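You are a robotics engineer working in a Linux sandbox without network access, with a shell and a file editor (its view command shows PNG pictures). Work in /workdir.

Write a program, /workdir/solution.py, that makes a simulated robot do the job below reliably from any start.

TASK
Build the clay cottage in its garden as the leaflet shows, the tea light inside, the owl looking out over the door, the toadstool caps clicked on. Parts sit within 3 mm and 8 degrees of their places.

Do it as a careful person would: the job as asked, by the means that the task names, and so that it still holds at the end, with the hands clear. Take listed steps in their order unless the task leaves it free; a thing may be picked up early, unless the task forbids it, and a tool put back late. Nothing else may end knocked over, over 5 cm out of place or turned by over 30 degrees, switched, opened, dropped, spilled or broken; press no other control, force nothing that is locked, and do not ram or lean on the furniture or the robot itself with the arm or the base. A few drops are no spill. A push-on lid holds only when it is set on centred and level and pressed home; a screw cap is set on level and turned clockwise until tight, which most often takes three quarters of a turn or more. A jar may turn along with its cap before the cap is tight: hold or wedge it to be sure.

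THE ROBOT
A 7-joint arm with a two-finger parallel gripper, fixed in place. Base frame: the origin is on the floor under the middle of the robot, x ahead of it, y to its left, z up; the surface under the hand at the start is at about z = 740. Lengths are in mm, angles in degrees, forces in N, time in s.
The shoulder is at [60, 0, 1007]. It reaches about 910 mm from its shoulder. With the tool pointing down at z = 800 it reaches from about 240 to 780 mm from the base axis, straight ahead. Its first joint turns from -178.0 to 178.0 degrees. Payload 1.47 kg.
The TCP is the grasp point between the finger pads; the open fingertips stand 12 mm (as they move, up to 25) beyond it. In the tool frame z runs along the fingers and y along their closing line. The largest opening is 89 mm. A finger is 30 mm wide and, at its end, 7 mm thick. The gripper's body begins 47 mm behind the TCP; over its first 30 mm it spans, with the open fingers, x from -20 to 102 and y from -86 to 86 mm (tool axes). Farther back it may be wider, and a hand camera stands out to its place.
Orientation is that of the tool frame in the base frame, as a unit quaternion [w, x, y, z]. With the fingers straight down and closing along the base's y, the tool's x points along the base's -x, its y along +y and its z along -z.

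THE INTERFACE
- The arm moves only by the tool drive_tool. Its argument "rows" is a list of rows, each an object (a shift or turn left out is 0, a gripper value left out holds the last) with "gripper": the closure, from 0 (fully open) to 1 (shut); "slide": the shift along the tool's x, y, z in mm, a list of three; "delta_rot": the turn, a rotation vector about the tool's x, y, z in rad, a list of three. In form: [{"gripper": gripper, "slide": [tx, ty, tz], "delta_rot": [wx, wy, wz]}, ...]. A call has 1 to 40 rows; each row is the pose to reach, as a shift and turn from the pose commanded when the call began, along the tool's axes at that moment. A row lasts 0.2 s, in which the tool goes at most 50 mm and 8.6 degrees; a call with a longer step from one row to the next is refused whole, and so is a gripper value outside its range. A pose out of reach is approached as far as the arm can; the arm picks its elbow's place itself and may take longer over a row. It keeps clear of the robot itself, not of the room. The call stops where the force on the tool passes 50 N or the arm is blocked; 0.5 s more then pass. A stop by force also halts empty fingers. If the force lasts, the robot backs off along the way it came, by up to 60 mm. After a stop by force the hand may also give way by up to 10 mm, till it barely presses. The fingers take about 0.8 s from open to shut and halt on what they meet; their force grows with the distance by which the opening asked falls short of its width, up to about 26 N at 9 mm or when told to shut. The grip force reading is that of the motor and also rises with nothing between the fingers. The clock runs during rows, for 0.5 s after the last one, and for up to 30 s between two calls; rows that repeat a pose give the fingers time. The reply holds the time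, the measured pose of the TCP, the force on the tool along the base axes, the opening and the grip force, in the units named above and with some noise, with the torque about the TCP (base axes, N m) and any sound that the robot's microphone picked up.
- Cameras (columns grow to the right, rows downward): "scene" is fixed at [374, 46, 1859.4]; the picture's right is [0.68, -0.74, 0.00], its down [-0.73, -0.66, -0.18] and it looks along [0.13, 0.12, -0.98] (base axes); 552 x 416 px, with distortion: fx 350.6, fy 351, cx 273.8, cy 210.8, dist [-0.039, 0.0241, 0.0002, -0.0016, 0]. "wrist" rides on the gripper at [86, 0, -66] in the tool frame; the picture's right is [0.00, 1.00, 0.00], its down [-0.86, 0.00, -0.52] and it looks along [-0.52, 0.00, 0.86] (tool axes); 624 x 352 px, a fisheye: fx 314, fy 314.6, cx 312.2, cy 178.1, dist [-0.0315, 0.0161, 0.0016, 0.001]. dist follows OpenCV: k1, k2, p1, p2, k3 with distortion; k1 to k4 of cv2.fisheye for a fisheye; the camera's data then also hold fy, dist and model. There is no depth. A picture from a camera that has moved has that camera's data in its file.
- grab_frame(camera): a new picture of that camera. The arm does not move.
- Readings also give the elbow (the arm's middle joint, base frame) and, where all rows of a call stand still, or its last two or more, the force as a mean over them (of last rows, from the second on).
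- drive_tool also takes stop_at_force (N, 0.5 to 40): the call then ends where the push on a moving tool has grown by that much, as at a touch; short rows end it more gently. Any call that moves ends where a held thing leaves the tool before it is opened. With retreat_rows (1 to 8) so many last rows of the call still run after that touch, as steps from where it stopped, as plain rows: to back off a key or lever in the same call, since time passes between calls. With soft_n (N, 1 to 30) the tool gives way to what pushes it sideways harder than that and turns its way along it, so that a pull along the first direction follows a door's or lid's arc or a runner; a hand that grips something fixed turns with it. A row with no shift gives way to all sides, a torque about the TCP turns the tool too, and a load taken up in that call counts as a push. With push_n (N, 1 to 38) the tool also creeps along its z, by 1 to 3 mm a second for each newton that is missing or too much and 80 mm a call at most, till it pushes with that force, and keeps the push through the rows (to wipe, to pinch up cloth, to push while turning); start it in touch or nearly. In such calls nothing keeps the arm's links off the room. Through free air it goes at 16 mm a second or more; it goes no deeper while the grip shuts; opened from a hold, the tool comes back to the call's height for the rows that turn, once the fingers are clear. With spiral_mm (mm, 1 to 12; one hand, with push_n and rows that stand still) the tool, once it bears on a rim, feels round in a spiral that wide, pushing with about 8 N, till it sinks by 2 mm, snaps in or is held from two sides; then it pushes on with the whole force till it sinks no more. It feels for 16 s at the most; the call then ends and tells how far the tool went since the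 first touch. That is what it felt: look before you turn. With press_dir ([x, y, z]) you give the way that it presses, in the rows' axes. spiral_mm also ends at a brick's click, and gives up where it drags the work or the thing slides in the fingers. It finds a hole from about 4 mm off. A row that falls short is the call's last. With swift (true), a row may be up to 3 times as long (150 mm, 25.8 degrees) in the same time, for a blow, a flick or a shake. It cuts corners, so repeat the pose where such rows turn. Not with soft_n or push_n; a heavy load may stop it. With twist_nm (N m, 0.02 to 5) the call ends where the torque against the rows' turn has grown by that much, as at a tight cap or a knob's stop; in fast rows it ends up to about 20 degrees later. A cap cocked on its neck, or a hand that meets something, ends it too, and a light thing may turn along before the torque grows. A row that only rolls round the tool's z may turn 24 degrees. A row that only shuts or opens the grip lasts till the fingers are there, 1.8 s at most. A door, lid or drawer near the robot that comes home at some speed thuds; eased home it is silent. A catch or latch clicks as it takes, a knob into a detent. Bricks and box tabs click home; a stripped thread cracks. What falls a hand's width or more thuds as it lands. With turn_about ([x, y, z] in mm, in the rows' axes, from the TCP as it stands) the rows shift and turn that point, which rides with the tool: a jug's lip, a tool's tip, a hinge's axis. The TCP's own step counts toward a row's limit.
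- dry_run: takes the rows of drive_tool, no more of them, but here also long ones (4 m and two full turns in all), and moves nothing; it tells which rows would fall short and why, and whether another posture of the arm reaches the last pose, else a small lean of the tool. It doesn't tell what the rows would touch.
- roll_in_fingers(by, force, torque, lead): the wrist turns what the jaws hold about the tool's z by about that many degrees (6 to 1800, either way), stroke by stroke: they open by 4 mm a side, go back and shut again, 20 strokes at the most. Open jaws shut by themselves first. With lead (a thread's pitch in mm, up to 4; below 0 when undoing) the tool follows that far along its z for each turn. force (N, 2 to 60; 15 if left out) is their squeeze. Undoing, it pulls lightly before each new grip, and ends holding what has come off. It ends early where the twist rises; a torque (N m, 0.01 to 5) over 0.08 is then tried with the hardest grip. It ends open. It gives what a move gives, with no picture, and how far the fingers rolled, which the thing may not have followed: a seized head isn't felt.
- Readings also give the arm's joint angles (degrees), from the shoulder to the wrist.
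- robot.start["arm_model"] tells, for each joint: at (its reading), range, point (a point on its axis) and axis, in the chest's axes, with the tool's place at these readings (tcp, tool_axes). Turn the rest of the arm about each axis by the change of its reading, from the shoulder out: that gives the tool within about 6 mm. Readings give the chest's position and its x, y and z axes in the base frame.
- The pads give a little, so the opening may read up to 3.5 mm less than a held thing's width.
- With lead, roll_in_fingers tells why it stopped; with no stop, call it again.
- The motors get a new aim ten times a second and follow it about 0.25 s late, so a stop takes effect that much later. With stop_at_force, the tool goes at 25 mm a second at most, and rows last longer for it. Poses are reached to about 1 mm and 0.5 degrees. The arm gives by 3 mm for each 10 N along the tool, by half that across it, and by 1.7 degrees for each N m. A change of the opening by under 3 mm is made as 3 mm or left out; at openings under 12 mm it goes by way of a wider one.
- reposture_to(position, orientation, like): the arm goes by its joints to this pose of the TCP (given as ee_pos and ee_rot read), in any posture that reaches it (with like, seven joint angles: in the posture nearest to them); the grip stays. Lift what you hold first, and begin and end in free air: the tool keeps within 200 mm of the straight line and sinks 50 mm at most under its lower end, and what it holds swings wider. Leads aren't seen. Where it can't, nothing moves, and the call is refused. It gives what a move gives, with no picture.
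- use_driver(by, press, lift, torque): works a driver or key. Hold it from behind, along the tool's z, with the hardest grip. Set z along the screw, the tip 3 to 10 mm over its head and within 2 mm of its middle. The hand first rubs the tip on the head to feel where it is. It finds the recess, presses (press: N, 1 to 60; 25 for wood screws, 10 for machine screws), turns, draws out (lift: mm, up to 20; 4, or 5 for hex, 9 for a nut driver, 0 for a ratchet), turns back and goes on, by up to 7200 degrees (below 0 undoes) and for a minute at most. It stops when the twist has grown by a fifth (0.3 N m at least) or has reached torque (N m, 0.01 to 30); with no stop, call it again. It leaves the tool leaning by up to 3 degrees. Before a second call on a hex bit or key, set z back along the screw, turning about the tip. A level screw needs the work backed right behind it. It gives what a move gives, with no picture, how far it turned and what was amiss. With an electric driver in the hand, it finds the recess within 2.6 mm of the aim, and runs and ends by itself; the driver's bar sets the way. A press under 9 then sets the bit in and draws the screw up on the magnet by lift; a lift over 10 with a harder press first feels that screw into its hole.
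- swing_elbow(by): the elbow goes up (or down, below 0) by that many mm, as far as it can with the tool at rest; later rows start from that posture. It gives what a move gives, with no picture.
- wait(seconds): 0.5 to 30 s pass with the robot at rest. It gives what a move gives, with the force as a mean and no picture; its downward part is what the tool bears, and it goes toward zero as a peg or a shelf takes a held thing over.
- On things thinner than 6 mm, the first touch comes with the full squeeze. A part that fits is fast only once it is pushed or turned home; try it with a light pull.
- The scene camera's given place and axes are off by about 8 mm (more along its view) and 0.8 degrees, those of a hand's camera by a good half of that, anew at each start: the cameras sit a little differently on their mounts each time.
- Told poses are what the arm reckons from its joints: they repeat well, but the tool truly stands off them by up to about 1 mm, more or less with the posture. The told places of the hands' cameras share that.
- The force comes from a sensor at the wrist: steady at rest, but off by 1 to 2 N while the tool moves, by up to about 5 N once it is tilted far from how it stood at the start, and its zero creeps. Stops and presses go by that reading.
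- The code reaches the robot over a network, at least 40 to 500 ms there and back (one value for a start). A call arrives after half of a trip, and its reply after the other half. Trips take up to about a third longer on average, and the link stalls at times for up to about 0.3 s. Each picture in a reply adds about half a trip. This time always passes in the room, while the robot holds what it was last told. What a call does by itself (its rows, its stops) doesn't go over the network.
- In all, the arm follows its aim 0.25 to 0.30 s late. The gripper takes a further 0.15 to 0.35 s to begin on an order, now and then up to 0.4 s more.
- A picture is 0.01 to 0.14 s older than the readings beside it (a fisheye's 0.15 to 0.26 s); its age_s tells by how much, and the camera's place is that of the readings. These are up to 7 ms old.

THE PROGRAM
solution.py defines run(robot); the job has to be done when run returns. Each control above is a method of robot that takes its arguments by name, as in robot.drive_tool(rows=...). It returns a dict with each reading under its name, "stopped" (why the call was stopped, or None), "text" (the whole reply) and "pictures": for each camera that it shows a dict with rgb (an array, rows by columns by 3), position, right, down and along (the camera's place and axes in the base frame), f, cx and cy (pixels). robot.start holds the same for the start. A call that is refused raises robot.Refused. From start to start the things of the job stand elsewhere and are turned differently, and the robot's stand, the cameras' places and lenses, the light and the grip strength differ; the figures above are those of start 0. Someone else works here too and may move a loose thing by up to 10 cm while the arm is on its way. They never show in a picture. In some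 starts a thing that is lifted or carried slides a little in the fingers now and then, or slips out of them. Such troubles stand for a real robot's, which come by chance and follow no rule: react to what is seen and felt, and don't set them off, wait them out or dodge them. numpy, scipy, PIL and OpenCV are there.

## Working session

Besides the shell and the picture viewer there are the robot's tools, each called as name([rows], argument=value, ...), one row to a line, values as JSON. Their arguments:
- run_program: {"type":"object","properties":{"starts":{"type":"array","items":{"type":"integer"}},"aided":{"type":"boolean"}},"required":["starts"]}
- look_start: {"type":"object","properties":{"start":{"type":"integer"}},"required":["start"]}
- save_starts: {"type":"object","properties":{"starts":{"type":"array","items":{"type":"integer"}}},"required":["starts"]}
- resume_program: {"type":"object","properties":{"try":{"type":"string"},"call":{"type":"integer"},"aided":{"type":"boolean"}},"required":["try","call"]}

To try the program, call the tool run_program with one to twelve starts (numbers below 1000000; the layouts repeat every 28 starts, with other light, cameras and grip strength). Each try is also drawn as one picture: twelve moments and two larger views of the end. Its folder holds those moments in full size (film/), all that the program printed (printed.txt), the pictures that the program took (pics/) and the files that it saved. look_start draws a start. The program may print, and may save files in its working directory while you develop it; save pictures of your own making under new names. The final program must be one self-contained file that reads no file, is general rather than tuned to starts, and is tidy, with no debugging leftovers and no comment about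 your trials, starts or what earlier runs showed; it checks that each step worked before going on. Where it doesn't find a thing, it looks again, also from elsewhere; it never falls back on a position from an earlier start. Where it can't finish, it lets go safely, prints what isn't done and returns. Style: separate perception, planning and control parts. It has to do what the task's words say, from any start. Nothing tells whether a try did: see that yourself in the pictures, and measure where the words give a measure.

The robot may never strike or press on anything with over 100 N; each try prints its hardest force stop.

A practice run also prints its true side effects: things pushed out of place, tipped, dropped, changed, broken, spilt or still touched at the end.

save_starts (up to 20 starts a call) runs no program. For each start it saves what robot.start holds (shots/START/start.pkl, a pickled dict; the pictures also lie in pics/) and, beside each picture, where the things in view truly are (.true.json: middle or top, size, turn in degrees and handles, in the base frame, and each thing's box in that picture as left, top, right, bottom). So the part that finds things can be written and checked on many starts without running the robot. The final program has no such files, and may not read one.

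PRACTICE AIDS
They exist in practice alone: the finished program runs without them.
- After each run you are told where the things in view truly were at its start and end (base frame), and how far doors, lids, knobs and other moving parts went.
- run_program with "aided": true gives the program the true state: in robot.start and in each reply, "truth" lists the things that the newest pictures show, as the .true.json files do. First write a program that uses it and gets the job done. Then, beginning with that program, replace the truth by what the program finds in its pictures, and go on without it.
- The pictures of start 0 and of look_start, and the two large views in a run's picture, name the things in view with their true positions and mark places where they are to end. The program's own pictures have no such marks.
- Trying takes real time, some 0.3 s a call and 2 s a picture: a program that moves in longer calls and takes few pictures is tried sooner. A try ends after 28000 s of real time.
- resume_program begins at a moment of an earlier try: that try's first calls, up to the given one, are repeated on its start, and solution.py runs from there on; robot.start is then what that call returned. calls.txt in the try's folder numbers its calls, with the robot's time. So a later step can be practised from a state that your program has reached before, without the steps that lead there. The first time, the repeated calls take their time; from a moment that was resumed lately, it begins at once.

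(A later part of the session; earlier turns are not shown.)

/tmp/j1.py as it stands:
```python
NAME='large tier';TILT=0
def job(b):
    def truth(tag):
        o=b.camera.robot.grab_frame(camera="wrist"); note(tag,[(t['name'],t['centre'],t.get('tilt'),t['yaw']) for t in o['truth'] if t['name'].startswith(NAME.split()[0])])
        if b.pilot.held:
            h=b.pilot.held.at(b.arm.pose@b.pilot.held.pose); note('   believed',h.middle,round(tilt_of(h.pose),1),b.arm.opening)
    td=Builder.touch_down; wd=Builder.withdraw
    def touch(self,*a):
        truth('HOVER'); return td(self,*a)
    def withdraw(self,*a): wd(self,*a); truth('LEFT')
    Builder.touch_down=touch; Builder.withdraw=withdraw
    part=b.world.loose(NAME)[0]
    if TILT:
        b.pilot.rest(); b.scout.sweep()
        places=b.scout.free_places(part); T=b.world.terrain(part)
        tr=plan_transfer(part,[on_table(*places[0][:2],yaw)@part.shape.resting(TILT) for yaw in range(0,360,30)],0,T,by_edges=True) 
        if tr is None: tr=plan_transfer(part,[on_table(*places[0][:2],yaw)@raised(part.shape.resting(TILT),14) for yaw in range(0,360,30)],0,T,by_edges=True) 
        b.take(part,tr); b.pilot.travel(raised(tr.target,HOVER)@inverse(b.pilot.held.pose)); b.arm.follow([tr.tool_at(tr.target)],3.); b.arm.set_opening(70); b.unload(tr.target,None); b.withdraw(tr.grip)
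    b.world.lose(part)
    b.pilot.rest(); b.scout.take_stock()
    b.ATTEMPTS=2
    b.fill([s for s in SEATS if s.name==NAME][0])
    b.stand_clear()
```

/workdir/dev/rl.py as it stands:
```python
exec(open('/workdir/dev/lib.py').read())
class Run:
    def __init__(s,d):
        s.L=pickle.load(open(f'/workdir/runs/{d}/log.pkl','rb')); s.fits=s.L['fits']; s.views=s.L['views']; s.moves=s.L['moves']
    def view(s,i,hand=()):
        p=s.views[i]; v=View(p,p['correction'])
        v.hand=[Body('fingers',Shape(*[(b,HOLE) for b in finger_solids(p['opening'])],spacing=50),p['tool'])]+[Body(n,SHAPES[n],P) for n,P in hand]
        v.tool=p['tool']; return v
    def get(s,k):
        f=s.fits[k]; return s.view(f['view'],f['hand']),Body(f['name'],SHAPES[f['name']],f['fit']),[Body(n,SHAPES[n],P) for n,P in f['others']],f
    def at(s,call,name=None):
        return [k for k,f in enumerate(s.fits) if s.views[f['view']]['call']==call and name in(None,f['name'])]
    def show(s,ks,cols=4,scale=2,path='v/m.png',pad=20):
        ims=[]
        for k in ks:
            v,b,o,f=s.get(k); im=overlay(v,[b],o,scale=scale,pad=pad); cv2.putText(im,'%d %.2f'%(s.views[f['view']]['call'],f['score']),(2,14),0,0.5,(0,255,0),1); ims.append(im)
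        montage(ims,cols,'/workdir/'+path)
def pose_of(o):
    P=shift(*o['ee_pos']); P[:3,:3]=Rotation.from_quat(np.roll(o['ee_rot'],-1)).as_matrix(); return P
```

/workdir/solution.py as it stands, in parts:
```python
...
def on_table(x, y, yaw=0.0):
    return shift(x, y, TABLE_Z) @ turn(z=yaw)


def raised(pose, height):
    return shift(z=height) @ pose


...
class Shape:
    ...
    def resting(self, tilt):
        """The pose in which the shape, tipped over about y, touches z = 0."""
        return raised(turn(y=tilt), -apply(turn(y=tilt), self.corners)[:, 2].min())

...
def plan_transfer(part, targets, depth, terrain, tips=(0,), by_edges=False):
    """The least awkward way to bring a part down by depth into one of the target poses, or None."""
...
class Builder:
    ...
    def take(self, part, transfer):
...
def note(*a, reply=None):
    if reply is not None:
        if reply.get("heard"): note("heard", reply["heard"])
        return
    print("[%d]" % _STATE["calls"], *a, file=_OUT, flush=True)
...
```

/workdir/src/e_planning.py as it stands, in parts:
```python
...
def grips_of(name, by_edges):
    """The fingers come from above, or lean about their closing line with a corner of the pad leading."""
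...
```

```bash
cd /workdir && sed -n 1,380p src/f_control.py
```

```text
# ======================================================================================
# Control: the arm, the camera, and moving about among the things.
# ======================================================================================


class Trouble(Exception):
    """Something did not go as planned."""


class OutOfReach(Trouble):
    """The arm fell short of a pose."""


class Arm:
    """Moves the tool to poses in the base frame and keeps the latest readings.

    Rows count from the commanded pose, which is never told: it is reckoned here as aim.
    """

    LAG = np.array([0.8, 0.8, 0.8, 0.33, 0.33, 0.33])

    def __init__(self, robot):
        self.robot, self.sounds = robot, ""
        self._read(robot.start)
        self.aim = self.pose

    def _read(self, reply):
        self.pose = shift(*reply["ee_pos"])
        self.pose[:3, :3] = Rotation.from_quat(np.roll(reply["ee_rot"], -1)).as_matrix()
        self.opening, self.joints, self.stopped = reply["opening"], reply["joint angles"], reply["stopped"]
        self.fell_short = "out of reach" in reply["text"]
        self.sounds += reply.get("heard") or ""
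        note(reply=reply)

    def _call(self, control, **arguments):
        try:
            self._read(control(**arguments))
        except self.robot.Refused as refusal:
            raise Trouble(f"a move was refused ({refusal})") from None

    def _reckon(self, poses):
        aim = poses[-1]
        if self.stopped:
            aim = min(poses, key=lambda pose: np.linalg.norm(difference(pose, self.pose)))
            way = unit(poses[-1][:3, 3] - poses[len(poses) // 2 - 1][:3, 3])
            aim = shift(*way * (way @ (self.pose - aim)[:3, 3])) @ aim
        lag = difference(aim, self.pose)
        self.aim = aim @ step(lag - np.clip(lag * (0.9, 0.9, 0.9, 1, 1, 1), -self.LAG, self.LAG))

    def drive(self, poses, opening=None, **options):
        """Runs one row for each pose; tells whether nothing stopped them."""
        for first in range(0, len(poses), 40):
            rows, some = [], poses[first:first + 40]
            for pose in some:
                delta = difference(self.aim, pose)
                rows.append({"slide": delta[:3].tolist(), "delta_rot": np.radians(delta[3:]).tolist()})
                if opening is not None:
                    rows[-1]["gripper"] = float(np.clip(1 - opening / 89, 0, 1))
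            self._call(self.robot.drive_tool, rows=rows, **options)
            self._reckon([self.aim] + some)
            if self.stopped:
                return False
            if self.fell_short and np.abs(difference(some[-1], self.pose)).max() > 3:
                raise OutOfReach("the arm fell short")
        return True

    def follow(self, path, speed=40.0, opening=None):
        poses = timed([self.aim] + list(path), speed)
        if not self.drive(poses + poses[-1:] * 2, opening):
            raise Trouble(f"the arm was stopped ({self.stopped})")

    def lift(self, height, speed):
        self.follow(rise(self.aim, self.aim[2, 3] + height)[1:], speed)

    def sink(self, goal, point, speed, force):
        """Feels its way straight down until a point that rides with the tool is where it would be at goal.

        Tells whether it touched something on the way.
        """
        x, y, z = apply(goal, point) - self.pose[:3, :3] @ point - self.aim[:3, 3]
        heights = np.r_[0, np.linspace(0, z, int(abs(z) / speed) + 2), z]
        return not self.drive([shift(x, y, height) @ self.aim for height in heights], stop_at_force=force)

    def set_opening(self, opening):
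        self.drive([self.aim] * 2, opening)

    def reposture(self, pose, joints):
        orientation = np.roll(Rotation.from_matrix(pose[:3, :3]).as_quat(), 1)
        self._call(self.robot.reposture_to, position=pose[:3, 3].tolist(), orientation=orientation.tolist(),
                   like=[float(angle) for angle in joints])
        self._reckon([pose])


class Camera:
    """The camera on the hand, with what has been learnt about its mount and its colours."""

    def __init__(self, robot, arm):
        self.robot, self.arm = robot, arm
        self.mount = inverse(arm.pose) @ View(robot.start["pictures"]["wrist"]).told
        self.correction, self.table = np.eye(4), tone_of(TABLE_COLOUR)

    def view(self):
        view = View(self.robot.grab_frame(camera="wrist")["pictures"]["wrist"], self.correction)
        self.arm.pose = view.told @ inverse(self.mount)
        fingers = Shape(*[(part, HOLE) for part in finger_solids(self.arm.opening)], spacing=50)
        view.hand = [Body("fingers", fingers, self.arm.pose)]
        return view

    def maps(self, views):
        return [ColourMap(view, self.table) for view in views]


class World:
    """What stands on the table, as far as it is known, which seats have their parts, and where parts were lost."""

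    def __init__(self):
        self.standing, self.seated, self.lost = [], {}, []

    def bodies(self, *apart):
        return [body for thing in self.standing for body in thing.with_riders() if body not in apart]

    def named(self, name):
        return next((body for body in self.bodies() if body.name == name), None)

    def loose(self, name):
        return [body for body in self.bodies(*self.seated.values()) if body.name == name]

    def missing(self, name):
        return sum(seat.name == name and seat not in self.seated for seat in SEATS) - len(self.loose(name))

    def support(self, part):
        """The body on which a part stands; None for the table."""
        return next((body for body in self.bodies() if part in body.riders), None)

    def add(self, part, support=None):
        (support.riders if support else self.standing).append(part)

    def remove(self, part):
        support = self.support(part)
        (support.riders if support else self.standing).remove(part)

    def lose(self, part):
        self.remove(part)
        self.lost.append(part)

    def terrain(self, *apart):
        return Terrain(self.bodies(*apart))


class Pilot:
    """Brings the hand, and the body that it holds in the tool frame, from place to place without a touch."""

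    REST_RADIUS, REST_HEIGHT, MOST_WINDING = 400.0, 1110.0, 35.0

    def __init__(self, arm, camera, world):
        self.arm, self.camera, self.world = arm, camera, world
        self.held = None

    def _points(self, opening):
        points = hand_points(round(max(self.arm.opening, opening or 0)))
        return np.vstack([points, apply(self.held.pose, self.held.shape.points)]) if self.held else points

    def _fly(self, goal, opening):
        legs = plan_route(self.arm.aim, self.arm.joints[6], goal, self.world.terrain(), self._points(opening))
        if legs is None:
            raise Trouble("there is no clear way")
        for leg, new_opening in zip(legs, (None, opening, opening)):
            if np.abs(difference(leg[0], leg[-1])).max() > 0.5 or len(leg) > 2:
                self.arm.follow(leg[1:], opening=new_opening)

    def travel(self, goal, opening=None):
        try:
            self._fly(goal, opening)
        except OutOfReach:
            self.rest()
            self._fly(goal, opening)

    def rest(self):
        """Goes up and back from the work, into a plain posture."""
        with contextlib.suppress(OutOfReach):
            self.arm.lift(max(self.REST_HEIGHT - self.arm.aim[2, 3], 1), 40.0)
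        azimuth, twist = azimuth_of(self.arm.aim[:3, 3]), np.clip(self.arm.joints[6], -120, 120)
        self.arm.reposture(from_polar(azimuth, self.REST_RADIUS, self.REST_HEIGHT, 0, 0, twist),
                           [azimuth, 0, 0, 100, 0, 80, twist])

    def unwind(self):
        """The arm's spare joint winds up as it works, and would bring the others to their stops."""
        if abs(self.arm.joints[2]) > self.MOST_WINDING:
            self.rest()

    def look_at(self, point, distance, like=None, opening=None):
        like = self.arm.aim if like is None else like
        pose = plan_look(point, distance, like, self.camera.mount, self.world.terrain(), self._points(opening))
        if pose is None:
            raise Trouble("there is no place to look from")
        self.travel(pose, opening)
        return self.camera.view()


# ======================================================================================
# Control: looking for things, and keeping the world up to date.
# ======================================================================================


class Scout:
    """Decides where to look, and enters what it sees in the world."""

    # A sweep looks straight down from an outer and an inner ring: the tool's radius and its azimuths.
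    RINGS = ((590, range(90, -61, -30)), (420, range(-45, 91, 45)))
    SWEEP_HEIGHT, SWEEP_LEAN, SWEEP_OFFSETS = 1130, -31, (0, -15, 10)
    LIKELY, FOUND, SURE, SEEN = 0.3, 0.48, 0.58, 0.35

    def __init__(self, pilot):
        self.pilot, self.arm, self.camera, self.world = pilot, pilot.arm, pilot.camera, pilot.world
        self.views, self.offsets = [], itertools.cycle(self.SWEEP_OFFSETS)

    def sweep(self):
        """Takes views of the whole table, each time from other places than the last."""
        self.views, offset = [], next(self.offsets)
        for radius, azimuths in self.RINGS:
            for azimuth in azimuths:
                pose = from_polar(azimuth + offset, radius, self.SWEEP_HEIGHT, 0, self.SWEEP_LEAN, 0)
                self.pilot.travel(pose, FULL_OPENING)
                self.views.append(self.camera.view())

    def survey(self):
        """Finds the plate, learns the camera's true place from it, and then finds everything else."""
        for _ in self.SWEEP_OFFSETS:
            self.sweep()
            found = search(new_body("plate"), self.camera.maps(self.views), [], most=2)
            note("plate", [round(float(s.score), 2) for s in found])
            if found and found[0].score > self.LIKELY:
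                break
        else:
            raise Trouble("the garden plate is not to be found")
        plate = found[0].body
        self.world.add(plate)
        self.camera.table = table_tone(self.views, plate)
        leaflet = search_leaflet(self.camera.maps(self.views), [plate])[0].body
        self.world.add(leaflet)
        self.calibrate(plate)
        leaflet.move_to(search_leaflet(self.camera.maps(self.views), [plate])[0].body.pose)
        self.find_missing()
        for _ in self.SWEEP_OFFSETS[1:]:
            if any(self.world.missing(name) for name in PARTS):
                self.take_stock()

    def calibrate(self, plate):
        views = []
        for twist, lean in ((-130, 0), (-65, -25), (0, 0), (65, -25), (130, 0)):
            like = from_polar(azimuth_of(plate.middle), 0, 0, 0, 0, twist) @ turn(y=-lean)
            views.append(self.pilot.look_at(plate.pose[:3, 3], 270, like))
        self.camera.correction, pose = calibrate_camera(views + self.views, plate)
        plate.move_to(pose)
        note("calibration", difference(np.eye(4), self.camera.correction), pose[:3, 3], yaw_of(pose))

    def find_missing(self):
        maps = self.camera.maps(self.views)
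        if not self.world.named("rack"):
            rack = new_body("rack")
            rack.riders = [new_body(name, shift(0, slot * RACK_PITCH, RACK_FLOOR)) for name, slot in RACKED]
            found = search(rack.as_one(), maps, self.world.bodies())
            note("rack", [round(float(s.score), 2) for s in found])
            if found and found[0].score > self.LIKELY:
                rack.move_to(found[0].body.pose)
                self.world.add(rack)
        doubtful = []
        for name in filter(self.world.missing, PARTS):
            found = search(new_body(name), maps, self.world.bodies())
            note(name, [round(float(s.score), 2) for s in found], found[0].body.pose[:2, 3] if found else "")
            for sighting in found[:self.world.missing(name)]:
                if sighting.score > self.SURE:
                    self.world.add(sighting.body)
                elif sighting.score > self.LIKELY:
                    doubtful.append(sighting.body)
        for body in doubtful:
            self.look_closer(body)

    def finds_toppled(self, lost, maps):
        """Enters a lost part in the world if it shows to have fallen over."""
        fit = (search_tumbled if lost.name in RESTS else search_toppled)(lost, maps, self.world.bodies())
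        part = lost.at(fit.pose)
        note("TOPPLED", lost.name, round(fit.score, 2), part.middle, round(tilt_of(part.pose)))
        found = fit.score > self.LIKELY and not intrudes(part, self.world.bodies()) and self.measure(part)
        if found:
            self.world.add(part)
        return found

    def measure(self, part):
        """Corrects all of a part's pose by close views; tells whether they show it."""
        fit = fit_freely(part, list(self.close_ups(part, TOOL_DOWN, 0)), self.world.bodies(part))
        note("measure", part.name, round(fit.score, 2), difference(part.pose, fit.pose))
        part.move_to(fit.pose)
        return fit.score > self.FOUND

    def look_closer(self, body):
        """Enters a body in the world if nearer views bear it out."""
        views = [self.pilot.look_at(body.middle, 260, turn(z=turned) @ self.arm.aim) for turned in (0, 60)]
        sighting = confirm(body, self.camera.maps(views), self.world.bodies())
        note("CLOSER", body.name, round(float(sighting.score), 2))
        if sighting.score > self.FOUND:
            self.world.add(sighting.body)

    def take_stock(self):
        """Looks over the table again: forgets what is gone from its place, and finds it anew."""
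        self.sweep()
        maps, world = self.camera.maps(self.views), self.world
        for fixture in filter(None, map(world.named, ("plate", "rack"))):
            self.check_fixture(fixture, maps)
        for part in world.bodies():
            if world.support(part) and world.support(part).name == "rack":
                self.check_racked(part, maps)
        world.lost = [part for part in world.lost if part.name in EDGE_HOLDS and world.missing(part.name)
                      and not self.finds_toppled(part, maps)]
        for part in list(world.standing):
            if part.name in PARTS and not part.toppled and showing(part, maps, world.bodies(part)):
                self.check_loose(part, maps)
        self.find_missing()

    def check_fixture(self, fixture, maps):
        whole, others = fixture.as_one(), self.world.bodies(*fixture.with_riders())
        sighting = confirm(whole, maps, others)
        note("stock", fixture.name, round(float(sighting.score), 2))
        if sighting.score < self.FOUND:
            sighting = max([sighting] + search(whole, maps, others), key=lambda sighting: sighting.score)
        if sighting.score > self.FOUND:
            fixture.move_to(sighting.body.pose)

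    def check_loose(self, part, maps):
        sighting = confirm(part, maps, self.world.bodies(part))
        note("stock", part.name, round(float(sighting.score), 2))
        if sighting.score > self.FOUND:
            part.move_to(sighting.body.pose)
        else:
            self.world.lose(part)

    def check_racked(self, part, maps):
        """A slab that falls may leave its neighbours leaning, or knock them out of the rack."""
        fit = fit_in_slot(part, [m.view for m in nearest(part, maps, 4)], self.world.bodies(part))
        note("racked", part.name, round(fit.score, 2), difference(part.pose, fit.pose))
        if fit.score < self.SEEN:
            self.world.lose(part)
        elif part.at(fit.pose).toppled:
            part.move_to(fit.pose)

    def free_places(self, part):
        """Places near the plate where the table is bare and leaves room for a part and the fingers."""
        plate = self.world.named("plate")
        azimuth = azimuth_of(plate.middle)
        places = np.array([from_polar(azimuth + side, radius, TABLE_Z, 0, 0, 0)[:3, 3]
                           for side in range(-75, 76, 5) for radius in range(380, 621, 30)])
        disc = lathe([(share * min(part.shape.radius + 35, 85), 0) for share in (0.4, 0.8, 1.2, 1.6, 2)])
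        bare = table_plan(self.camera.maps(self.views), lambda m: m.bare, places[:, None] + disc).mean(1)
        room = self.world.terrain(part).room([shift(*place) for place in places], disc + (0, 0, 1))
        places = places[(bare > 0.8) & (room >= 12)]
        return places[np.argsort(np.linalg.norm(places - part.middle, axis=1))][:6]

    def fit(self, body, view, sigmas, spans=None):
        return fit_body([view], body, self.world.bodies(body), sigmas, spans)

    def follow_up(self, body, view, reach):
        """Corrects a body's place within reach of where it is thought to be; tells whether the view shows it."""
        turning = 0 if SYMMETRY[body.name] == ROUND else min(8.0, 80 * reach / body.shape.radius)
        fit = self.fit(body, view, (reach, reach, 0.1, 0.02, 0.02, turning), (reach, reach, 0, 0, 0, turning))
        if fit.score > self.SEEN:
            body.move_to(fit.pose)
        return fit.score > self.SEEN

    def close_ups(self, part, like, opening):
        """Views of a part from nearby, from one side after the other."""
        for turned, tilted in ((0, 0), (50, -20), (-50, -20)):
            yield self.pilot.look_at(part.middle, 130 + part.shape.radius, turn(z=turned) @ like @ turn(y=tilted),
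                                     max(opening, 50))

    def shows_standing(self, part, view):
        """Corrects the place of a part on the table, or along its slot; tells whether the view shows it."""
        rack = self.world.support(part)
        if not rack:
            return self.follow_up(part, view, 6)
```

```bash
cd /workdir && sed -n 380,720p src/f_control.py
```

```text
            return self.follow_up(part, view, 6)
        if not self.follow_up(rack, view, 5):
            return False
        fit = self.fit(part, view, (3, 0.2, 0.02, 0.02, 0.02, 0.05), (8, 0, 0, 0, 0, 0))
        if fit.score > self.SEEN:
            part.move_to(fit.pose)
        return fit.score > self.SEEN

    def pinpoint(self, part, like, opening):
        """Finds exactly where a part is, or gives it up as lost."""
        rack = self.world.support(part)
        views = self.close_ups(part, turn(z=40) @ like if rack else like, opening)
        if not (self.measure(part) if part.toppled else any(self.shows_standing(part, view) for view in views)):
            self.world.lose(part)
            raise Trouble(f"the {part.name} is not where it was")

    def still_there(self, part):
        return self.fit(part, self.camera.view(), (0.5, 0.5, 0.3, 0.05, 0.05, 0.3)).score > self.SEEN

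    def shows_seated(self, part):
        """Whether any of a few close views shows a part in its seat."""
        for view in self.close_ups(part, self.arm.aim, self.arm.opening):
            self.follow_up(self.world.named("plate"), view, 4)
            fit = self.fit(part, view, (0.3, 0.3, 0.02, 0.02, 0.02, 0.2 * (SYMMETRY[part.name] != ROUND)))
            if fit.score > self.SEEN:
                part.move_to(fit.pose)
                return True
        return False

    def find_heading(self, part):
        """Corrects the heading of a seated part, by the middle one of what a few close views tell."""
        angles = []
        for view in self.close_ups(part, self.arm.aim, self.arm.opening):
            self.follow_up(self.world.named("plate"), view, 4)
            fit = self.fit(part, view, (0.6, 0.6, 0.1, 0.02, 0.02, 10), (0, 0, 0, 0, 0, 12))
            if fit.score > self.SEEN:
                angles.append(wrap(yaw_of(fit.pose) - yaw_of(part.pose)))
        note("HEADING", np.array(angles))
        part.move_to(part.pose @ turn(z=np.median(angles or [0])))

    def shows_stray(self, name):
        """Whether the table shows one more of a kind of part than is known."""
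        self.sweep()
        found = search(new_body(name), self.camera.maps(self.views), self.world.bodies())
        return any(sighting.score > self.SURE for sighting in found)


# ======================================================================================
# Control: the work itself.
# ======================================================================================


@dataclass
class Load:
    """A part in the hand: its grip, where it came from, and the opening at which the fingers met it."""
    part: Body
    grip: Grip
    support: Body
    origin: np.ndarray
    opening: float


class Builder:
    """Puts the kit together, part by part."""

    ATTEMPTS, STAGES, PROBES, TURNS = 6, 5, 26, 3
    HOME, BESIDE, FLARE, MOST_SLIDE, ASKEW = 2.5, 3.2, 0.04, 13.0, 3.5
    GENTLE, FIRM, PRESSES = 3.0, 9.0, (14, 26, 40)

    def __init__(self, robot):
        self.arm, self.world = Arm(robot), World()
        self.camera = Camera(robot, self.arm)
        self.pilot = Pilot(self.arm, self.camera, self.world)
        self.scout = Scout(self.pilot)
        self.load, self.done = None, []

    def build(self):
        self.scout.survey()
        for seat in SEATS:
            self.fill(seat)
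            self.done.append(seat)

    def fill(self, seat):
        for attempt in range(self.ATTEMPTS):
            try:
                if attempt:
                    self.put_back()
                    self.pilot.rest()
                    self.scout.take_stock()
                self.bring(seat)
                self.inspect(seat)
                if seat.swivels:
                    self.straighten(seat)
                if seat.clicks:
                    self.click(self.world.seated[seat])
                return
            except Trouble as trouble:
                print(f"{seat.name}: {trouble}")
                note("TROUBLE", trouble)
        raise Trouble(f"the {seat.name} could not be put in its place")

    def bring(self, seat):
        for _ in range(self.STAGES):
            if seat not in self.world.seated:
                self.fetch(seat)
        if seat not in self.world.seated:
            raise Trouble("it cannot be got into a handy position")

    def fetch(self, seat):
        """Takes a part to its seat or, if no grip suits both ends of that way, to a handier place on the table."""
        host = self.world.named(seat.host)
        target = host.pose @ seat.pose
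        plans = []
        for part in self.world.loose(seat.name):
            terrain = self.world.terrain(part)
            tips = (0, 3, -3, 6, -6) if self.world.support(part) else (0,)
            direct = plan_transfer(part, [target], seat.depth, terrain, tips)
            plans.append((direct, part, host))
            if not direct or direct.cost > 2 * STAGING_COST:
                places = self.scout.free_places(part)
                staged = plan_staging(part, places, target, seat.depth, terrain, tips)
                if part.toppled and not staged:
                    staged = (plan_righting(part, places, terrain) if part.name in RESTS
                              else plan_laying(part, places, target, seat.depth, terrain))
                plans.append((staged, part, None))
        if not any(transfer for transfer, _, _ in plans):
            raise Trouble("there is no way to grip it" if plans else "it is not to be seen")
        transfer, part, support = min((plan for plan in plans if plan[0]), key=lambda plan: plan[0].cost)
        note("==", part.name, round(transfer.cost, 1), "w", transfer.grip.width, "lean", round(180 - tilt_of(transfer.grip.tool)),
             "tip", transfer.tip, "STAGING" * (support is None), [p[0] and round(float(p[0].cost), 1) for p in plans])
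        self.pilot.unwind()
        self.take(part, transfer)
        if support:
            self.put(transfer.target, host, seat.depth, seat.ledge)
            part.move_to(host.pose @ seat.pose)
            self.world.seated[seat] = part
        else:
            self.put(transfer.target)
            part.move_to(transfer.rest)
        self.withdraw(transfer.grip)

    def take(self, part, transfer):
        grip, support = transfer.grip, self.world.support(part)
        part.move_to(transfer.source)
        for _ in range(2):
            self.scout.pinpoint(part, transfer.tool_at(part.pose), transfer.opening)
            self.approach(part, transfer)
            if self.scout.still_there(part):
                break
        self.grasp(part, transfer)
        self.world.remove(part)
        astray = difference(self.arm.pose, transfer.tool_at(part.pose)) * (1, 0, 1, 0, 1, 0)
        self.pilot.held = part.at(step(astray) @ inverse(grip.tool))
        self.load = Load(part, grip, support, part.pose, self.arm.opening)
        self.arm.sounds = ""
        self.arm.lift(12, 4.0)
        self.check_hold()

    def approach(self, part, transfer):
        self.pilot.travel(raised(transfer.tool_at(part.pose), transfer.grip.depth + 5), transfer.opening)

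    def grasp(self, part, transfer):
        if self.arm.sink(transfer.tool_at(part.pose), np.zeros(3), 3.0, 4):
            raise Trouble("the fingers met something on their way down")
        self.arm.set_opening(transfer.grip.width - SQUEEZE if part.name in TAPERED else 0)
        note("gripped", self.arm.opening, transfer.grip.width, difference(transfer.tool_at(part.pose), self.arm.pose))
        if abs(self.arm.opening - transfer.grip.width) > 3.5:
            self.arm.set_opening(transfer.opening)
            raise Trouble("it is not between the fingers")

    def check_hold(self):
        if abs(self.arm.opening - self.load.opening) > 3:
            raise Trouble("it has slipped")

    def aim_at(self, support):
        """Looks past the held part at what it is to sit on."""
        view = self.camera.view()
        view.hand.append(self.pilot.held.at(self.arm.pose @ self.pilot.held.pose))
        base = self.world.named("rack" if support.name == "rack" else "plate")
        if not self.scout.follow_up(base, view, 3):
            raise Trouble(f"the {base.name} is not where it was")
        if support is not base:
            self.scout.follow_up(support, view, 1)

    def put(self, target, support=None, depth=0.0, ledge=0.0):
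        """Sets the held part down at a pose, on the table or into the guides of a support, and opens the fingers."""
        self.pilot.travel(raised(target, depth + HOVER) @ inverse(self.pilot.held.pose))
        if support:
            relative = inverse(support.pose) @ target
            self.aim_at(support)
            target = support.pose @ relative
            self.insert(target, depth + HOVER, ledge)
        else:
            self.touch_down(target, HOVER)
        self.arm.set_opening(self.load.grip.opening(RELEASE_GAP))
        self.unload(target, support)

    def unload(self, pose, support):
        self.load.part.move_to(pose)
        self.world.add(self.load.part, support)
        self.load = self.pilot.held = None

    def held_from(self, target):
        """The held part's pose in the frame of a target."""
        return inverse(target) @ self.arm.pose @ self.pilot.held.pose

    def lower(self, target, force):
        """Lowers the held part towards a pose until it bears with a force; gives its height above that pose."""
        held = self.pilot.held
        self.arm.sink(raised(target, -OVERTRAVEL) @ inverse(held.pose), held.pose[:3, 3], 1.0, force)
        self.check_hold()
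        note("lower", force, difference(target, self.arm.pose @ held.pose), self.arm.sounds)
        return self.held_from(target)[2, 3]

    def touch_down(self, target, height):
        """Brings the held part to a height above a pose, and lowers it gently from there."""
        start = raised(target, height) @ inverse(self.pilot.held.pose)
        self.arm.follow([raised(self.arm.aim, max(start[2, 3] - self.arm.aim[2, 3] - 3, 0)), start], 3.0)
        return self.lower(target, self.GENTLE)

    def insert(self, target, clear, ledge):
        """Feels for the way in: a part that stays on a rim under a push is lifted and tried a little aside.

        A part that has slid in the fingers stops short although it is home. So one that stops a little short is
        also set on the ledge beside the seat, which tells how low it hangs.
        """
        hunt, rim, home, gauged = Hunt(self.pilot.held.shape), 0.0, self.HOME, False
        for _ in range(self.PROBES):
            offset = hunt.likeliest()
            note("probe", difference(np.eye(4), offset)[[0, 1, 5]])
            if self.touch_down(target @ offset, clear) < home:
                return
            landing, height = self.held_from(target), self.lower(target @ offset, self.FIRM)
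            if height < home:
                return
            if height < rim - 6:
                hunt = Hunt(self.pilot.held.shape)
            rim, clear = height, height + 4
            if height < self.MOST_SLIDE and not gauged:
                clear, gauged = clear + ledge, True
                beside = target @ shift(y=self.BESIDE + ledge * self.FLARE)
                home += max(self.touch_down(beside, clear) - ledge, 0)
                note("gauge", round(home - self.HOME, 1), "APPLIED" * bool(home - self.HOME > 2))
            if height > home:
                hunt.missed(offset, landing)
        raise Trouble("it does not go in")

    def withdraw(self, grip):
        self.arm.lift(grip.depth + 5, 8.0)

    def put_back(self):
        """Returns what is in the hand to where it came from, or notes that it was lost under the hand."""
        load = self.load
        if load:
            self.arm.set_opening(0)
            if self.arm.opening > 2.5:
                load.opening = self.arm.opening
                self.put(load.origin, load.support, *[RACK_DEPTH * bool(load.support)] * 2)
                self.withdraw(load.grip)
            else:
                pose = self.arm.pose @ self.pilot.held.pose
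                self.unload(raised(pose, load.origin[2, 3] - pose[2, 3]), None)
                self.world.lose(load.part)

    def inspect(self, seat):
        """A part was felt to go home. If it can't be made out there, it must at least be nowhere else."""
        if not self.scout.shows_seated(self.world.seated[seat]):
            note("NOT SEEN SEATED")
            if self.scout.shows_stray(seat.name):
                self.world.remove(self.world.seated.pop(seat))
                raise Trouble("it has not stayed in its place")

    def straighten(self, seat):
        """Turns a part on its peg until it is seen to face its way."""
        part, host = self.world.seated[seat], self.world.named(seat.host)
        for _ in range(self.TURNS):
            self.scout.find_heading(part)
            error = wrap(yaw_of(part.pose) - yaw_of(host.pose @ seat.pose))
            transfer = plan_transfer(part, [part.pose @ turn(z=-error)], 0, self.world.terrain(part))
            note("STRAIGHTEN", round(error, 1), transfer and transfer.grip.width)
            if abs(error) < self.ASKEW or transfer is None:
                return
            self.approach(part, transfer)
            self.grasp(part, transfer)
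            self.arm.follow([transfer.tool_at(transfer.target)], 3.0)
            self.arm.set_opening(transfer.grip.opening(RELEASE_GAP))
            part.move_to(transfer.target)
            self.withdraw(transfer.grip)

    def click(self, part):
        """Presses a cap home with the shut fingertips, harder each time, until it is heard to snap."""
        tool = plan_press(part, self.world.terrain(part))
        if tool is None:
            raise Trouble("there is no room to press it")
        self.pilot.travel(raised(tool, HOVER), 0)
        stroke = press_stroke(tool)
        for force in self.PRESSES:
            self.arm.follow(stroke[:1], 3.0)
            self.arm.drive(stroke, stop_at_force=force)
            note("press", force, self.arm.sounds, difference(tool, self.arm.pose), self.arm.stopped)
            if "snap" in self.arm.sounds:
                break
        self.arm.follow([raised(tool, HOVER)], 6.0)
        if "snap" not in self.arm.sounds:
            raise Trouble("it does not click")

    def stand_clear(self):
        """Lets go of whatever is still held, as low as it will go, and takes the hand away."""
        with contextlib.suppress(Trouble):
            self.put_back()
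        with contextlib.suppress(Trouble):
            if self.load:
                self.arm.sink(raised(self.arm.aim, TABLE_Z - self.arm.aim[2, 3]), np.zeros(3), 3.0, 4)
                self.arm.set_opening(self.load.grip.opening(RELEASE_GAP))
            self.pilot.rest()


def run(robot):
    builder = Builder(robot)
    try:
        builder.build()
    except Exception as trouble:
        left = ", ".join(seat.name for seat in SEATS if seat not in builder.done)
        print(f"Stopped: {trouble}. Not done: {left}.")
    else:
        print("The cottage and its garden are built.")
    finally:
        builder.stand_clear()
```

```bash
cd /workdir && (echo "NAME='large tier';TILT=0"; cat dev/j_tier.py) > /tmp/j1.py; python3 dev/restore.py 031_start159 288 /tmp/j1.py && python3 -c "import ast;ast.parse(open('solution.py').read());print('ok')"; cat dev/hook.py | head -70
```

```text
ok


# ---- development hooks (not part of the final program)
import pickle as _pickle, time as _time, traceback as _tb
np.set_printoptions(precision=2, suppress=True, linewidth=200)
_LOG = {"views": [], "fits": [], "moves": []}
_OUT = open("notes.txt", "w")
_STATE = {"calls": 0, "t": 0}
def note(*a, reply=None):
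    if reply is not None:
        if reply.get("heard"): note("heard", reply["heard"])
        return
    print("[%d]" % _STATE["calls"], *a, file=_OUT, flush=True)
class _Spy:
    def __init__(self, robot):
        self._r = robot; self.start = robot.start; self.Refused = robot.Refused
    def __getattr__(self, name):
        f = getattr(self._r, name)
        def call(**k):
            o = f(**k); _STATE["calls"] += 1
            if name == "grab_frame":
                _LOG["views"].append(dict(o["pictures"]["wrist"], truth=o.get("truth"), call=_STATE["calls"]))
            else:
                _LOG["moves"].append((_STATE["calls"], name, k, {x: y for x, y in o.items() if x not in ("pictures", "truth")}))
            return o
        return call
_fit_body = fit_body
_view = Camera.view
def _v(self):
    v = _view(self); v.index = len(_LOG["views"]) - 1
    _LOG["views"][-1].update(opening=self.arm.opening, tool=self.arm.pose.copy(), correction=self.correction.copy()); return v
Camera.view = _v
def fit_body(views, body, others, sigmas, spans=None):
    f = _fit_body(views, body, others, sigmas, spans)
    if len(views) == 1 and max(sigmas) < 10: note('  fit', body.name, difference(body.pose, f.pose), round(f.score, 2), f.count)
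    if len(views) == 1:
        _LOG["fits"].append(dict(view=views[0].index, name=body.name, pose=body.pose, others=[(o.name, o.pose) for o in others],
                                 hand=[(o.name, o.pose) for o in views[0].hand[1:]], sigmas=sigmas, spans=spans, fit=f.pose, score=f.score, count=f.count))
    return f
_run = run
def run(robot):
    t = _time.process_time()
    try:
        _run(_Spy(robot))
    except Exception:
        note(_tb.format_exc()); print(_tb.format_exc()[-600:])
    finally:
        note("cpu %.0f s" % (_time.process_time() - t))
        _pickle.dump(_LOG, open("log.pkl", "wb"))
```

resume_program(try="029_start159", call=292, aided=true)

```text
start 159: the program ran to its end; ended at 1019 s after 79 calls; force stops 0; side effects: none; picture: runs/052_start159/film.png
truly, at the start (base frame, mm): garden plate middle [450.0, 243.0, 780.0], turned 156.0 degrees; electric tea light middle [865.0, 114.0, 758.0], turned 43.0 degrees; cottage door middle [266.0, 357.0, 773.0], turned -42.0 degrees; doorway gable middle [372.0, 475.0, 802.0], turned -42.0 degrees; cottage side wall middle [301.0, 396.0, 782.0], turned -42.0 degrees; window gable middle [406.0, 514.0, 802.0], turned -42.0 degrees; cottage side wall middle [335.0, 434.0, 782.0], turned -42.0 degrees; cottage roof middle [734.0, 127.0, 783.0], turned -43.0 degrees; chimney middle [577.0, 75.0, 759.0], turned 71.0 degrees; chimney pot middle [786.0, 39.0, 748.0], turned 180.0 degrees; little owl middle [692.0, 41.0, 759.0], turned -125.0 degrees; large fir tier middle [226.0, 481.0, 750.0], turned -147.0 degrees; medium fir tier middle [529.0, 431.0, 750.0], turned 119.0 degrees; small fir tier middle [407.0, 594.0, 757.0], turned 126.0 degrees; picket fence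 middle [622.0, 25.0, 759.0], turned 8.0 degrees; picket fence middle [661.0, -120.0, 759.0], turned -79.0 degrees
truly, at the end (base frame, mm): garden plate middle [450.0, 243.0, 780.0], turned 156.0 degrees; window gable middle [462.0, 168.0, 800.0], turned -24.0 degrees; cottage roof middle [478.0, 204.0, 841.0], turned -24.0 degrees; chimney middle [464.0, 172.0, 894.0], turned 156.0 degrees; chimney pot middle [465.0, 172.0, 913.0], turned -167.0 degrees; little owl middle [494.0, 237.0, 894.0], turned 156.0 degrees; large fir tier middle [368.0, 235.0, 780.0], turned -23.0 degrees; medium fir tier middle [529.0, 431.0, 750.0], turned 119.0 degrees; small fir tier middle [407.0, 594.0, 757.0], turned 126.0 degrees; picket fence middle [622.0, 25.0, 759.0], turned 8.0 degrees; picket fence middle [661.0, -120.0, 759.0], turned -79.0 degrees; toadstool cap middle [615.0, 444.0, 749.0], turned 65.0 degrees; toadstool cap middle [701.0, 286.0, 749.0], turned -54.0 degrees; slab holder middle [336.0, 433.0, 747.0], turned -41.0 degrees
```

```bash
cd /workdir && cat runs/052_start159/notes.txt | cut -c1-220; cat runs/052_start159/printed.txt
```

```text
[23] stock plate 0.85
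[23] stock rack 0.79
[23] TOPPLED large tier 0.8 [281.18 473.63 749.99] 180
[30] measure large tier 0.69 [-0.02 -0.64  0.59  0.13  0.04 -0.09]
[30] stock medium tier 0.84
[30] stock small tier 0.82
[30] stock fence 0.67
[30] stock fence 0.63
[30] stock cap 0.77
[30] stock cap 0.76
[30] == large tier 0.9 w 54 lean 116 tip 0 STAGING [None, 0.9]
[37] measure large tier 0.74 [-0.   -0.19  0.1   0.15  0.28  1.79]
[40]   fit large tier [-0.31  0.39 -0.19 -0.    0.    0.  ] 0.68 144
[42] gripped 52.2 54 [-0.07 -0.09  0.14  0.    0.06  0.23]
[47] HOVER [('large fir tier', [160.0, 465.0, 816.0], 68, -51.0)]
[47]    believed [159.56 464.73 816.51] 68.0 52.2
[49] lower 3.0 [ 5.73 -0.16 -2.05  0.13 -0.   -0.02] 
[52] LEFT [('large fir tier', [175.0, 492.0, 750.0], 0, -74.0)]
[52] == large tier 0.2 w 54 lean 0 tip 0  [0.2]
[55]   fit large tier [-5.08  2.04  0.02 -0.   -0.    0.  ] 0.97 205
[58]   fit large tier [ 0.12 -0.04  0.1  -0.   -0.    0.  ] 0.84 208
[60] gripped 54.0 54 [ 0.14 -0.26  0.19 -0.    0.    0.11]
[65]   fit plate [-0.45  0.02 -0.01  0.   -0.    0.03] 0.93 441
[65] probe [0. 0. 0.]
[66] HOVER [('large fir tier', [367.0, 235.0, 848.0], 0, -23.0)]
[66]    believed [367.02 234.3  847.92] 0.1 54.0
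[69] lower 3.0 [-0.1   0.45  0.27  0.07  0.23 -0.23] 
[72] LEFT [('large fir tier', [368.0, 235.0, 780.0], 0, -23.0)]
[75]   fit plate [ 0.04  0.11 -0.01  0.   -0.    0.02] 0.88 427
[75]   fit large tier [-0.43 -0.4   0.    0.    0.    0.  ] 0.84 192
[78] cpu 37 s
```

View /workdir/runs/052_start159/film.png

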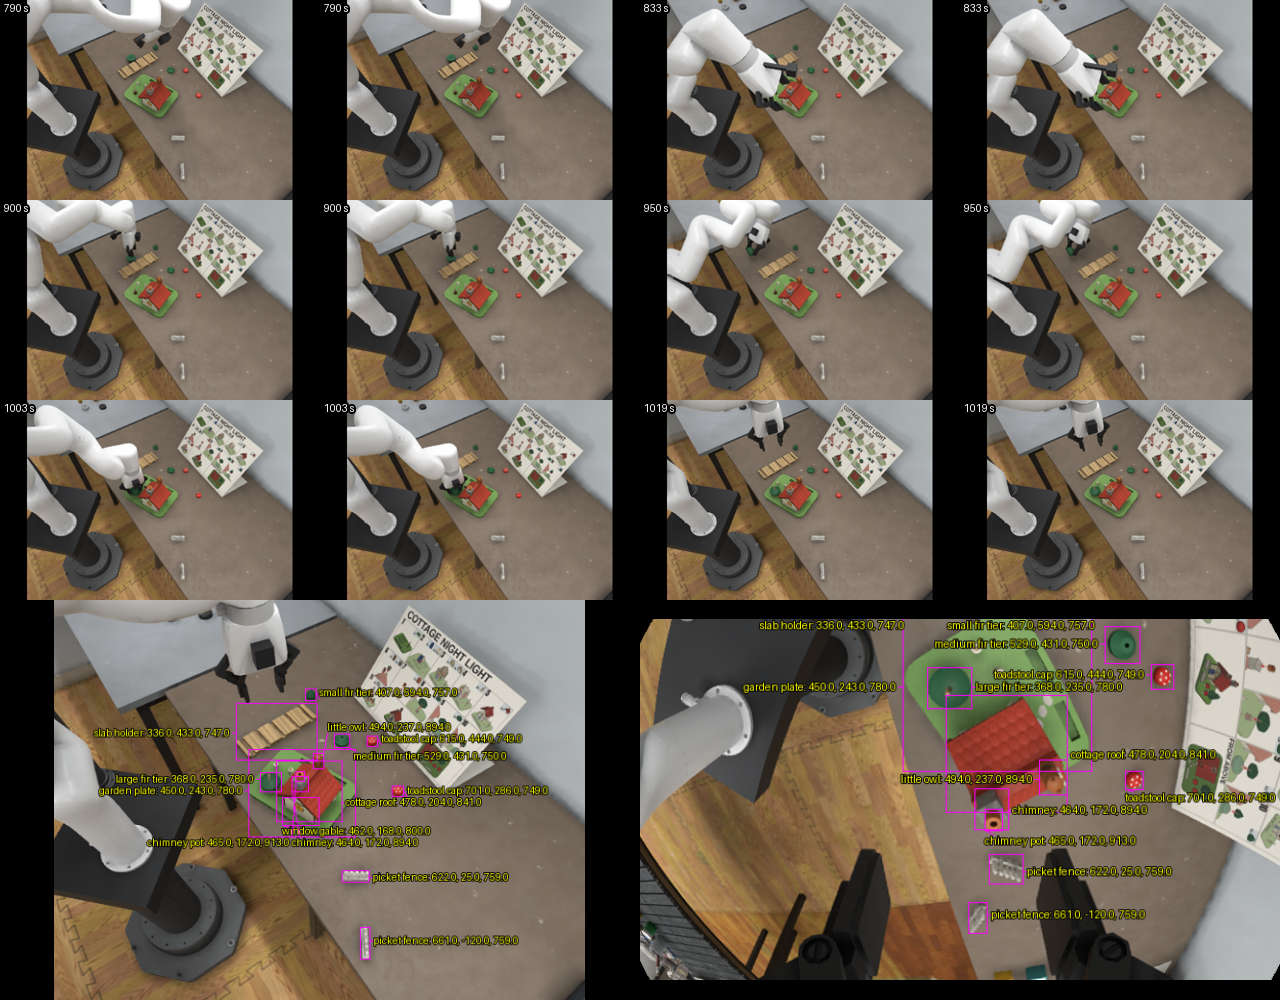

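```bash
cd /workdir && grep -n "==\|TROUBLE" runs/031_start159/notes.txt | tail -12 | cut -c1-200; (echo "NAME='medium tier';TILT=100"; cat dev/j_tier.py) > /tmp/j1.py; python3 dev/restore.py 031_start159 309 /tmp/j1.py && python3 -c "import ast;ast.parse(open('solution.py').read());print('ok')"
```

```text
82:[181] TROUBLE the roof is not where it was
96:[204] == roof 0.2 w 15.6 lean 0 tip 0  [0.2]
105:[224] == owl 2.4 w 24 lean 0 tip 0  [2.4]
120:[250] == chimney 0.2 w 26 lean 0 tip 0  [0.2]
130:[269] == chimney pot 4.0 w 16 lean 8 tip 0  [4.0]
140:[288] == large tier 0.2 w 54 lean 0 tip 0  [0.2]
149:[309] == medium tier 1.0 w 44 lean 0 tip 0  [1.0]
158:[331] == small tier 1.0 w 32 lean 0 tip 0  [1.0]
167:[352] == cap 2.0 w 30 lean 3 tip 0  [2.0, 2.3]
179:[381] == cap 2.4 w 30 lean 8 tip 0  [2.4]
190:[409] == fence 3.1 w 57.2 lean 16 tip 0  [3.1, 3.3]
199:[431] == fence 1.3 w 57.2 lean 0 tip 0  [1.3]
ok
```

resume_program(try="031_start159", call=309, aided=true)

```text
start 159: the program ran to its end; ended at 902 s after 23 calls; force stops 0; side effects: none; picture: runs/053_start159/film.png
truly, at the start (base frame, mm): garden plate middle [450.0, 243.0, 780.0], turned 156.0 degrees; electric tea light middle [865.0, 114.0, 758.0], turned 43.0 degrees; cottage door middle [266.0, 357.0, 773.0], turned -42.0 degrees; doorway gable middle [372.0, 475.0, 802.0], turned -42.0 degrees; cottage side wall middle [301.0, 396.0, 782.0], turned -42.0 degrees; window gable middle [406.0, 514.0, 802.0], turned -42.0 degrees; cottage side wall middle [335.0, 434.0, 782.0], turned -42.0 degrees; cottage roof middle [734.0, 127.0, 783.0], turned -43.0 degrees; chimney middle [577.0, 75.0, 759.0], turned 71.0 degrees; chimney pot middle [786.0, 39.0, 748.0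], turned 180.0 degrees; little owl middle [692.0, 41.0, 759.0], turned -125.0 degrees; large fir tier middle [226.0, 481.0, 750.0], turned -147.0 degrees; medium fir tier middle [529.0, 431.0, 750.0], turned 119.0 degrees; small fir tier middle [407.0, 594.0, 757.0], turned 126.0 degrees; picket fence middle [622.0, 25.0, 759.0], turned 8.0 degrees; picket fence middle [661.0, -120.0, 759.0], turned -79.0 degrees
truly, at the end (base frame, mm): garden plate middle [450.0, 243.0, 780.0], turned 156.0 degrees; doorway gable middle [495.0, 241.0, 800.0], turned 156.0 degrees; window gable middle [462.0, 168.0, 800.0], turned -24.0 degrees; cottage side wall middle [442.0, 221.0, 780.0], turned -114.0 degrees; cottage roof middle [479.0, 204.0, 841.0], turned -24.0 degrees; chimney middle [464.0, 172.0, 894.0], turned 156.0 degrees; chimney pot middle [465.0, 172.0, 913.0], turned -163.0 degrees; little owl middle [494.0, 237.0, 894.0], turned 156.0 degrees; large fir tier middle [368.0, 234.0, 780.0], turned -97.0 degrees; medium fir tier middle [529.0, 431.0, 750.0], turned 119.0 degrees; small fir tier middle [407.0, 594.0, 757.0], turned 126.0 degrees; picket fence middle [622.0, 25.0, 759.0], turned 8.0 degrees; picket fence middle [661.0, -120.0, 759.0], turned -79.0 degrees; toadstool cap middle [615.0, 444.0, 749.0], turned 65.0 degrees; toadstool cap middle [701.0, 286.0, 749.0], turned -54.0 degrees
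olution.py", line 2158, in run
    _run(_Spy(robot))
    ~~~~^^^^^^^^^^^^^
  File "solution.py", line 2089, in run
    try: job(b)
         ~~~^^^
  File "solution.py", line 2109, in job
    b.take(part,tr); b.pilot.travel(raised(tr.target,HOVER)@inverse(b.pilot.held.pose)); b.arm.follow([tr.tool_at(tr.target)],3.); b.arm.set_opening(70); b.unload(tr.target,None); b.withdraw(tr.grip)
    ~~~~~~^^^^^^^^^
  File "solution.py", line 1882, in take
    grip, support = transfer.grip, self.world.support(part)
                    ^^^^^^^^^^^^^
AttributeError: 'NoneType' object has no attribute 'grip'
```

```bash
cd /workdir && python3 - <<'E'
s=open('dev/j_tier.py').read()
a=s.index("        tr=plan_transfer(part,[on_table"); b=s.index("        b.take(part,tr)")
s=s[:a]+'''        tr=None
        for tilt in range(TILT,80,-5):
            for gap in (0,8,16,24,32):
                tr=tr or plan_transfer(part,[on_table(*p[:2],yaw)@raised(part.shape.resting(tilt),gap) for p in places for yaw in range(0,360,30)],0,T,by_edges=True)
            if tr: break
        note("HARNESS",tilt,tr.target[:3,3])
'''+s[b:]
open('dev/j_tier.py','w').write(s)
E
(echo "NAME='medium tier';TILT=115"; cat dev/j_tier.py) > /tmp/j1.py; python3 dev/restore.py 031_start159 309 /tmp/j1.py && python3 -c "import ast;ast.parse(open('solution.py').read());print('ok')"
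```

```text
ok
```

resume_program(try="031_start159", call=309, aided=true)

```text
start 159: the program ran to its end; ended at 902 s after 23 calls; force stops 0; side effects: none; picture: runs/054_start159/film.png
truly, at the start (base frame, mm): garden plate middle [450.0, 243.0, 780.0], turned 156.0 degrees; electric tea light middle [865.0, 114.0, 758.0], turned 43.0 degrees; cottage door middle [266.0, 357.0, 773.0], turned -42.0 degrees; doorway gable middle [372.0, 475.0, 802.0], turned -42.0 degrees; cottage side wall middle [301.0, 396.0, 782.0], turned -42.0 degrees; window gable middle [406.0, 514.0, 802.0], turned -42.0 degrees; cottage side wall middle [335.0, 434.0, 782.0], turned -42.0 degrees; cottage roof middle [734.0, 127.0, 783.0], turned -43.0 degrees; chimney middle [577.0, 75.0, 759.0], turned 71.0 degrees; chimney pot middle [786.0, 39.0, 748.0], turned 180.0 degrees; little owl middle [692.0, 41.0, 759.0], turned -125.0 degrees; large fir tier middle [226.0, 481.0, 750.0], turned -147.0 degrees; medium fir tier middle [529.0, 431.0, 750.0], turned 119.0 degrees; small fir tier middle [407.0, 594.0, 757.0], turned 126.0 degrees; picket fence middle [622.0, 25.0, 759.0], turned 8.0 degrees; picket fence middle [661.0, -120.0, 759.0], turned -79.0 degrees
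truly, at the end (base frame, mm): garden plate middle [450.0, 243.0, 780.0], turned 156.0 degrees; doorway gable middle [495.0, 241.0, 800.0], turned 156.0 degrees; window gable middle [462.0, 168.0, 800.0], turned -24.0 degrees; cottage side wall middle [442.0, 221.0, 780.0], turned -114.0 degrees; cottage roof middle [479.0, 204.0, 841.0], turned -24.0 degrees; chimney middle [464.0, 172.0, 894.0], turned 156.0 degrees; chimney pot middle [465.0, 172.0, 913.0], turned -163.0 degrees; little owl middle [494.0, 237.0, 894.0], turned 156.0 degrees; large fir tier middle [368.0, 234.0, 780.0], turned -97.0 degrees; medium fir tier middle [529.0, 431.0, 750.0], turned 119.0 degrees; small fir tier middle [407.0, 594.0, 757.0], turned 126.0 degrees; picket fence middle [622.0, 25.0, 759.0], turned 8.0 degrees; picket fence middle [661.0, -120.0, 759.0], turned -79.0 degrees; toadstool cap middle [615.0, 444.0, 749.0], turned 65.0 degrees; toadstool cap middle [701.0, 286.0, 749.0], turned -54.0 degrees
Traceback (most recent call last):
  File "solution.py", line 2162, in run
    _run(_Spy(robot))
    ~~~~^^^^^^^^^^^^^
  File "solution.py", line 2089, in run
    try: job(b)
         ~~~^^^
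  File "solution.py", line 2112, in job
    note("HARNESS",tilt,tr.target[:3,3])
                        ^^^^^^^^^
AttributeError: 'NoneType' object has no attribute 'target'
```

```bash
cd /workdir && python3 - <<'E'
s=open('dev/j_tier.py').read()
s=s.replace("        tr=None\n","        tr=None; G=grips_of(NAME,True); old=[g.most_lean for g in G]\n        for g in G: g.most_lean=88\n")
s=s.replace("(0,8,16,24,32)","(0,16,32,48,64)")
s=s.replace('        note("HARNESS"','        for g,o in zip(G,old): g.most_lean=o\n        note("HARNESS"')
open('dev/j_tier.py','w').write(s)
E
cat dev/t_tier.py
```

```text
exec(open('/workdir/dev/rl.py').read())
for run in sys.argv[1:]:
    R0=Run(run); f=[f for f in R0.fits if f['name']=='large tier' and len(f['others'])>3][0]
    B=[Body(n,SHAPES[n],P) for n,P in f['others']]+[Body(f['name'],SHAPES[f['name']],f['fit'])]
    plate=[b for b in B if b.name=='plate'][0]; rack=[b for b in B if b.name=='rack'][0]
    for name in RESTS:
      part0=[b for b in B if b.name==name][0]; others=[b for b in B if b is not part0]; T=Terrain(others)
      seat=[s for s in SEATS if s.name==name][0]; target=plate.pose@seat.pose
      az=azimuth_of(plate.middle)
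      places=np.array([from_polar(az+s,r,TABLE_Z,0,0,0)[:3,3] for s in range(-75,76,5) for r in range(380,621,30)])
      disc=lathe([(sh*min(part0.shape.radius+35,85),0) for sh in (0.4,0.8,1.2,1.6,2)])
      places=places[T.room([shift(*p) for p in places],disc+(0,0,1))>=12]; places=places[np.argsort(np.linalg.norm(places-part0.middle,axis=1))][:6]
      for tilt in RESTS[name]:
       for yaw in ((0,) if tilt==180 else (0,90,180,270)):
        rest=raised(turn(y=tilt),-apply(turn(y=tilt),part0.shape.corners)[:,2].min())
        part=part0.at(on_table(*part0.pose[:2,3],azimuth_of(part0.middle)+yaw)@rest); out=[]; t=time.time()
        for k in range(5):
            tr=plan_transfer(part,[target],seat.depth,T)
            if tr: out.append('seat'); break
            tr=plan_staging(part,places,target,seat.depth,T,(0,)) or plan_righting(part,places,T)
            if not tr: out.append('NONE'); break
            out.append('%d(%d>%d c%.0f gap %.0f)'%(round(tilt_of(tr.target)),180-tilt_of(tr.source@tr.grip.tool),180-tilt_of(tr.target@tr.grip.tool),tr.cost,apply(tr.target,part.shape.corners)[:,2].min()-740)); part=part.at(tr.rest)
        print(run[-3:],name,tilt,yaw,round(np.hypot(*(part0.middle-SHOULDER)[:2])),*out,'%.0fs'%(time.time()-t))
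```

```bash
cd /workdir && (echo "NAME='medium tier';TILT=115"; cat dev/j_tier.py) > /tmp/j1.py; python3 dev/restore.py 031_start159 309 /tmp/j1.py && python3 -c "import ast;ast.parse(open('solution.py').read());print('ok')"
```

```text
ok
```

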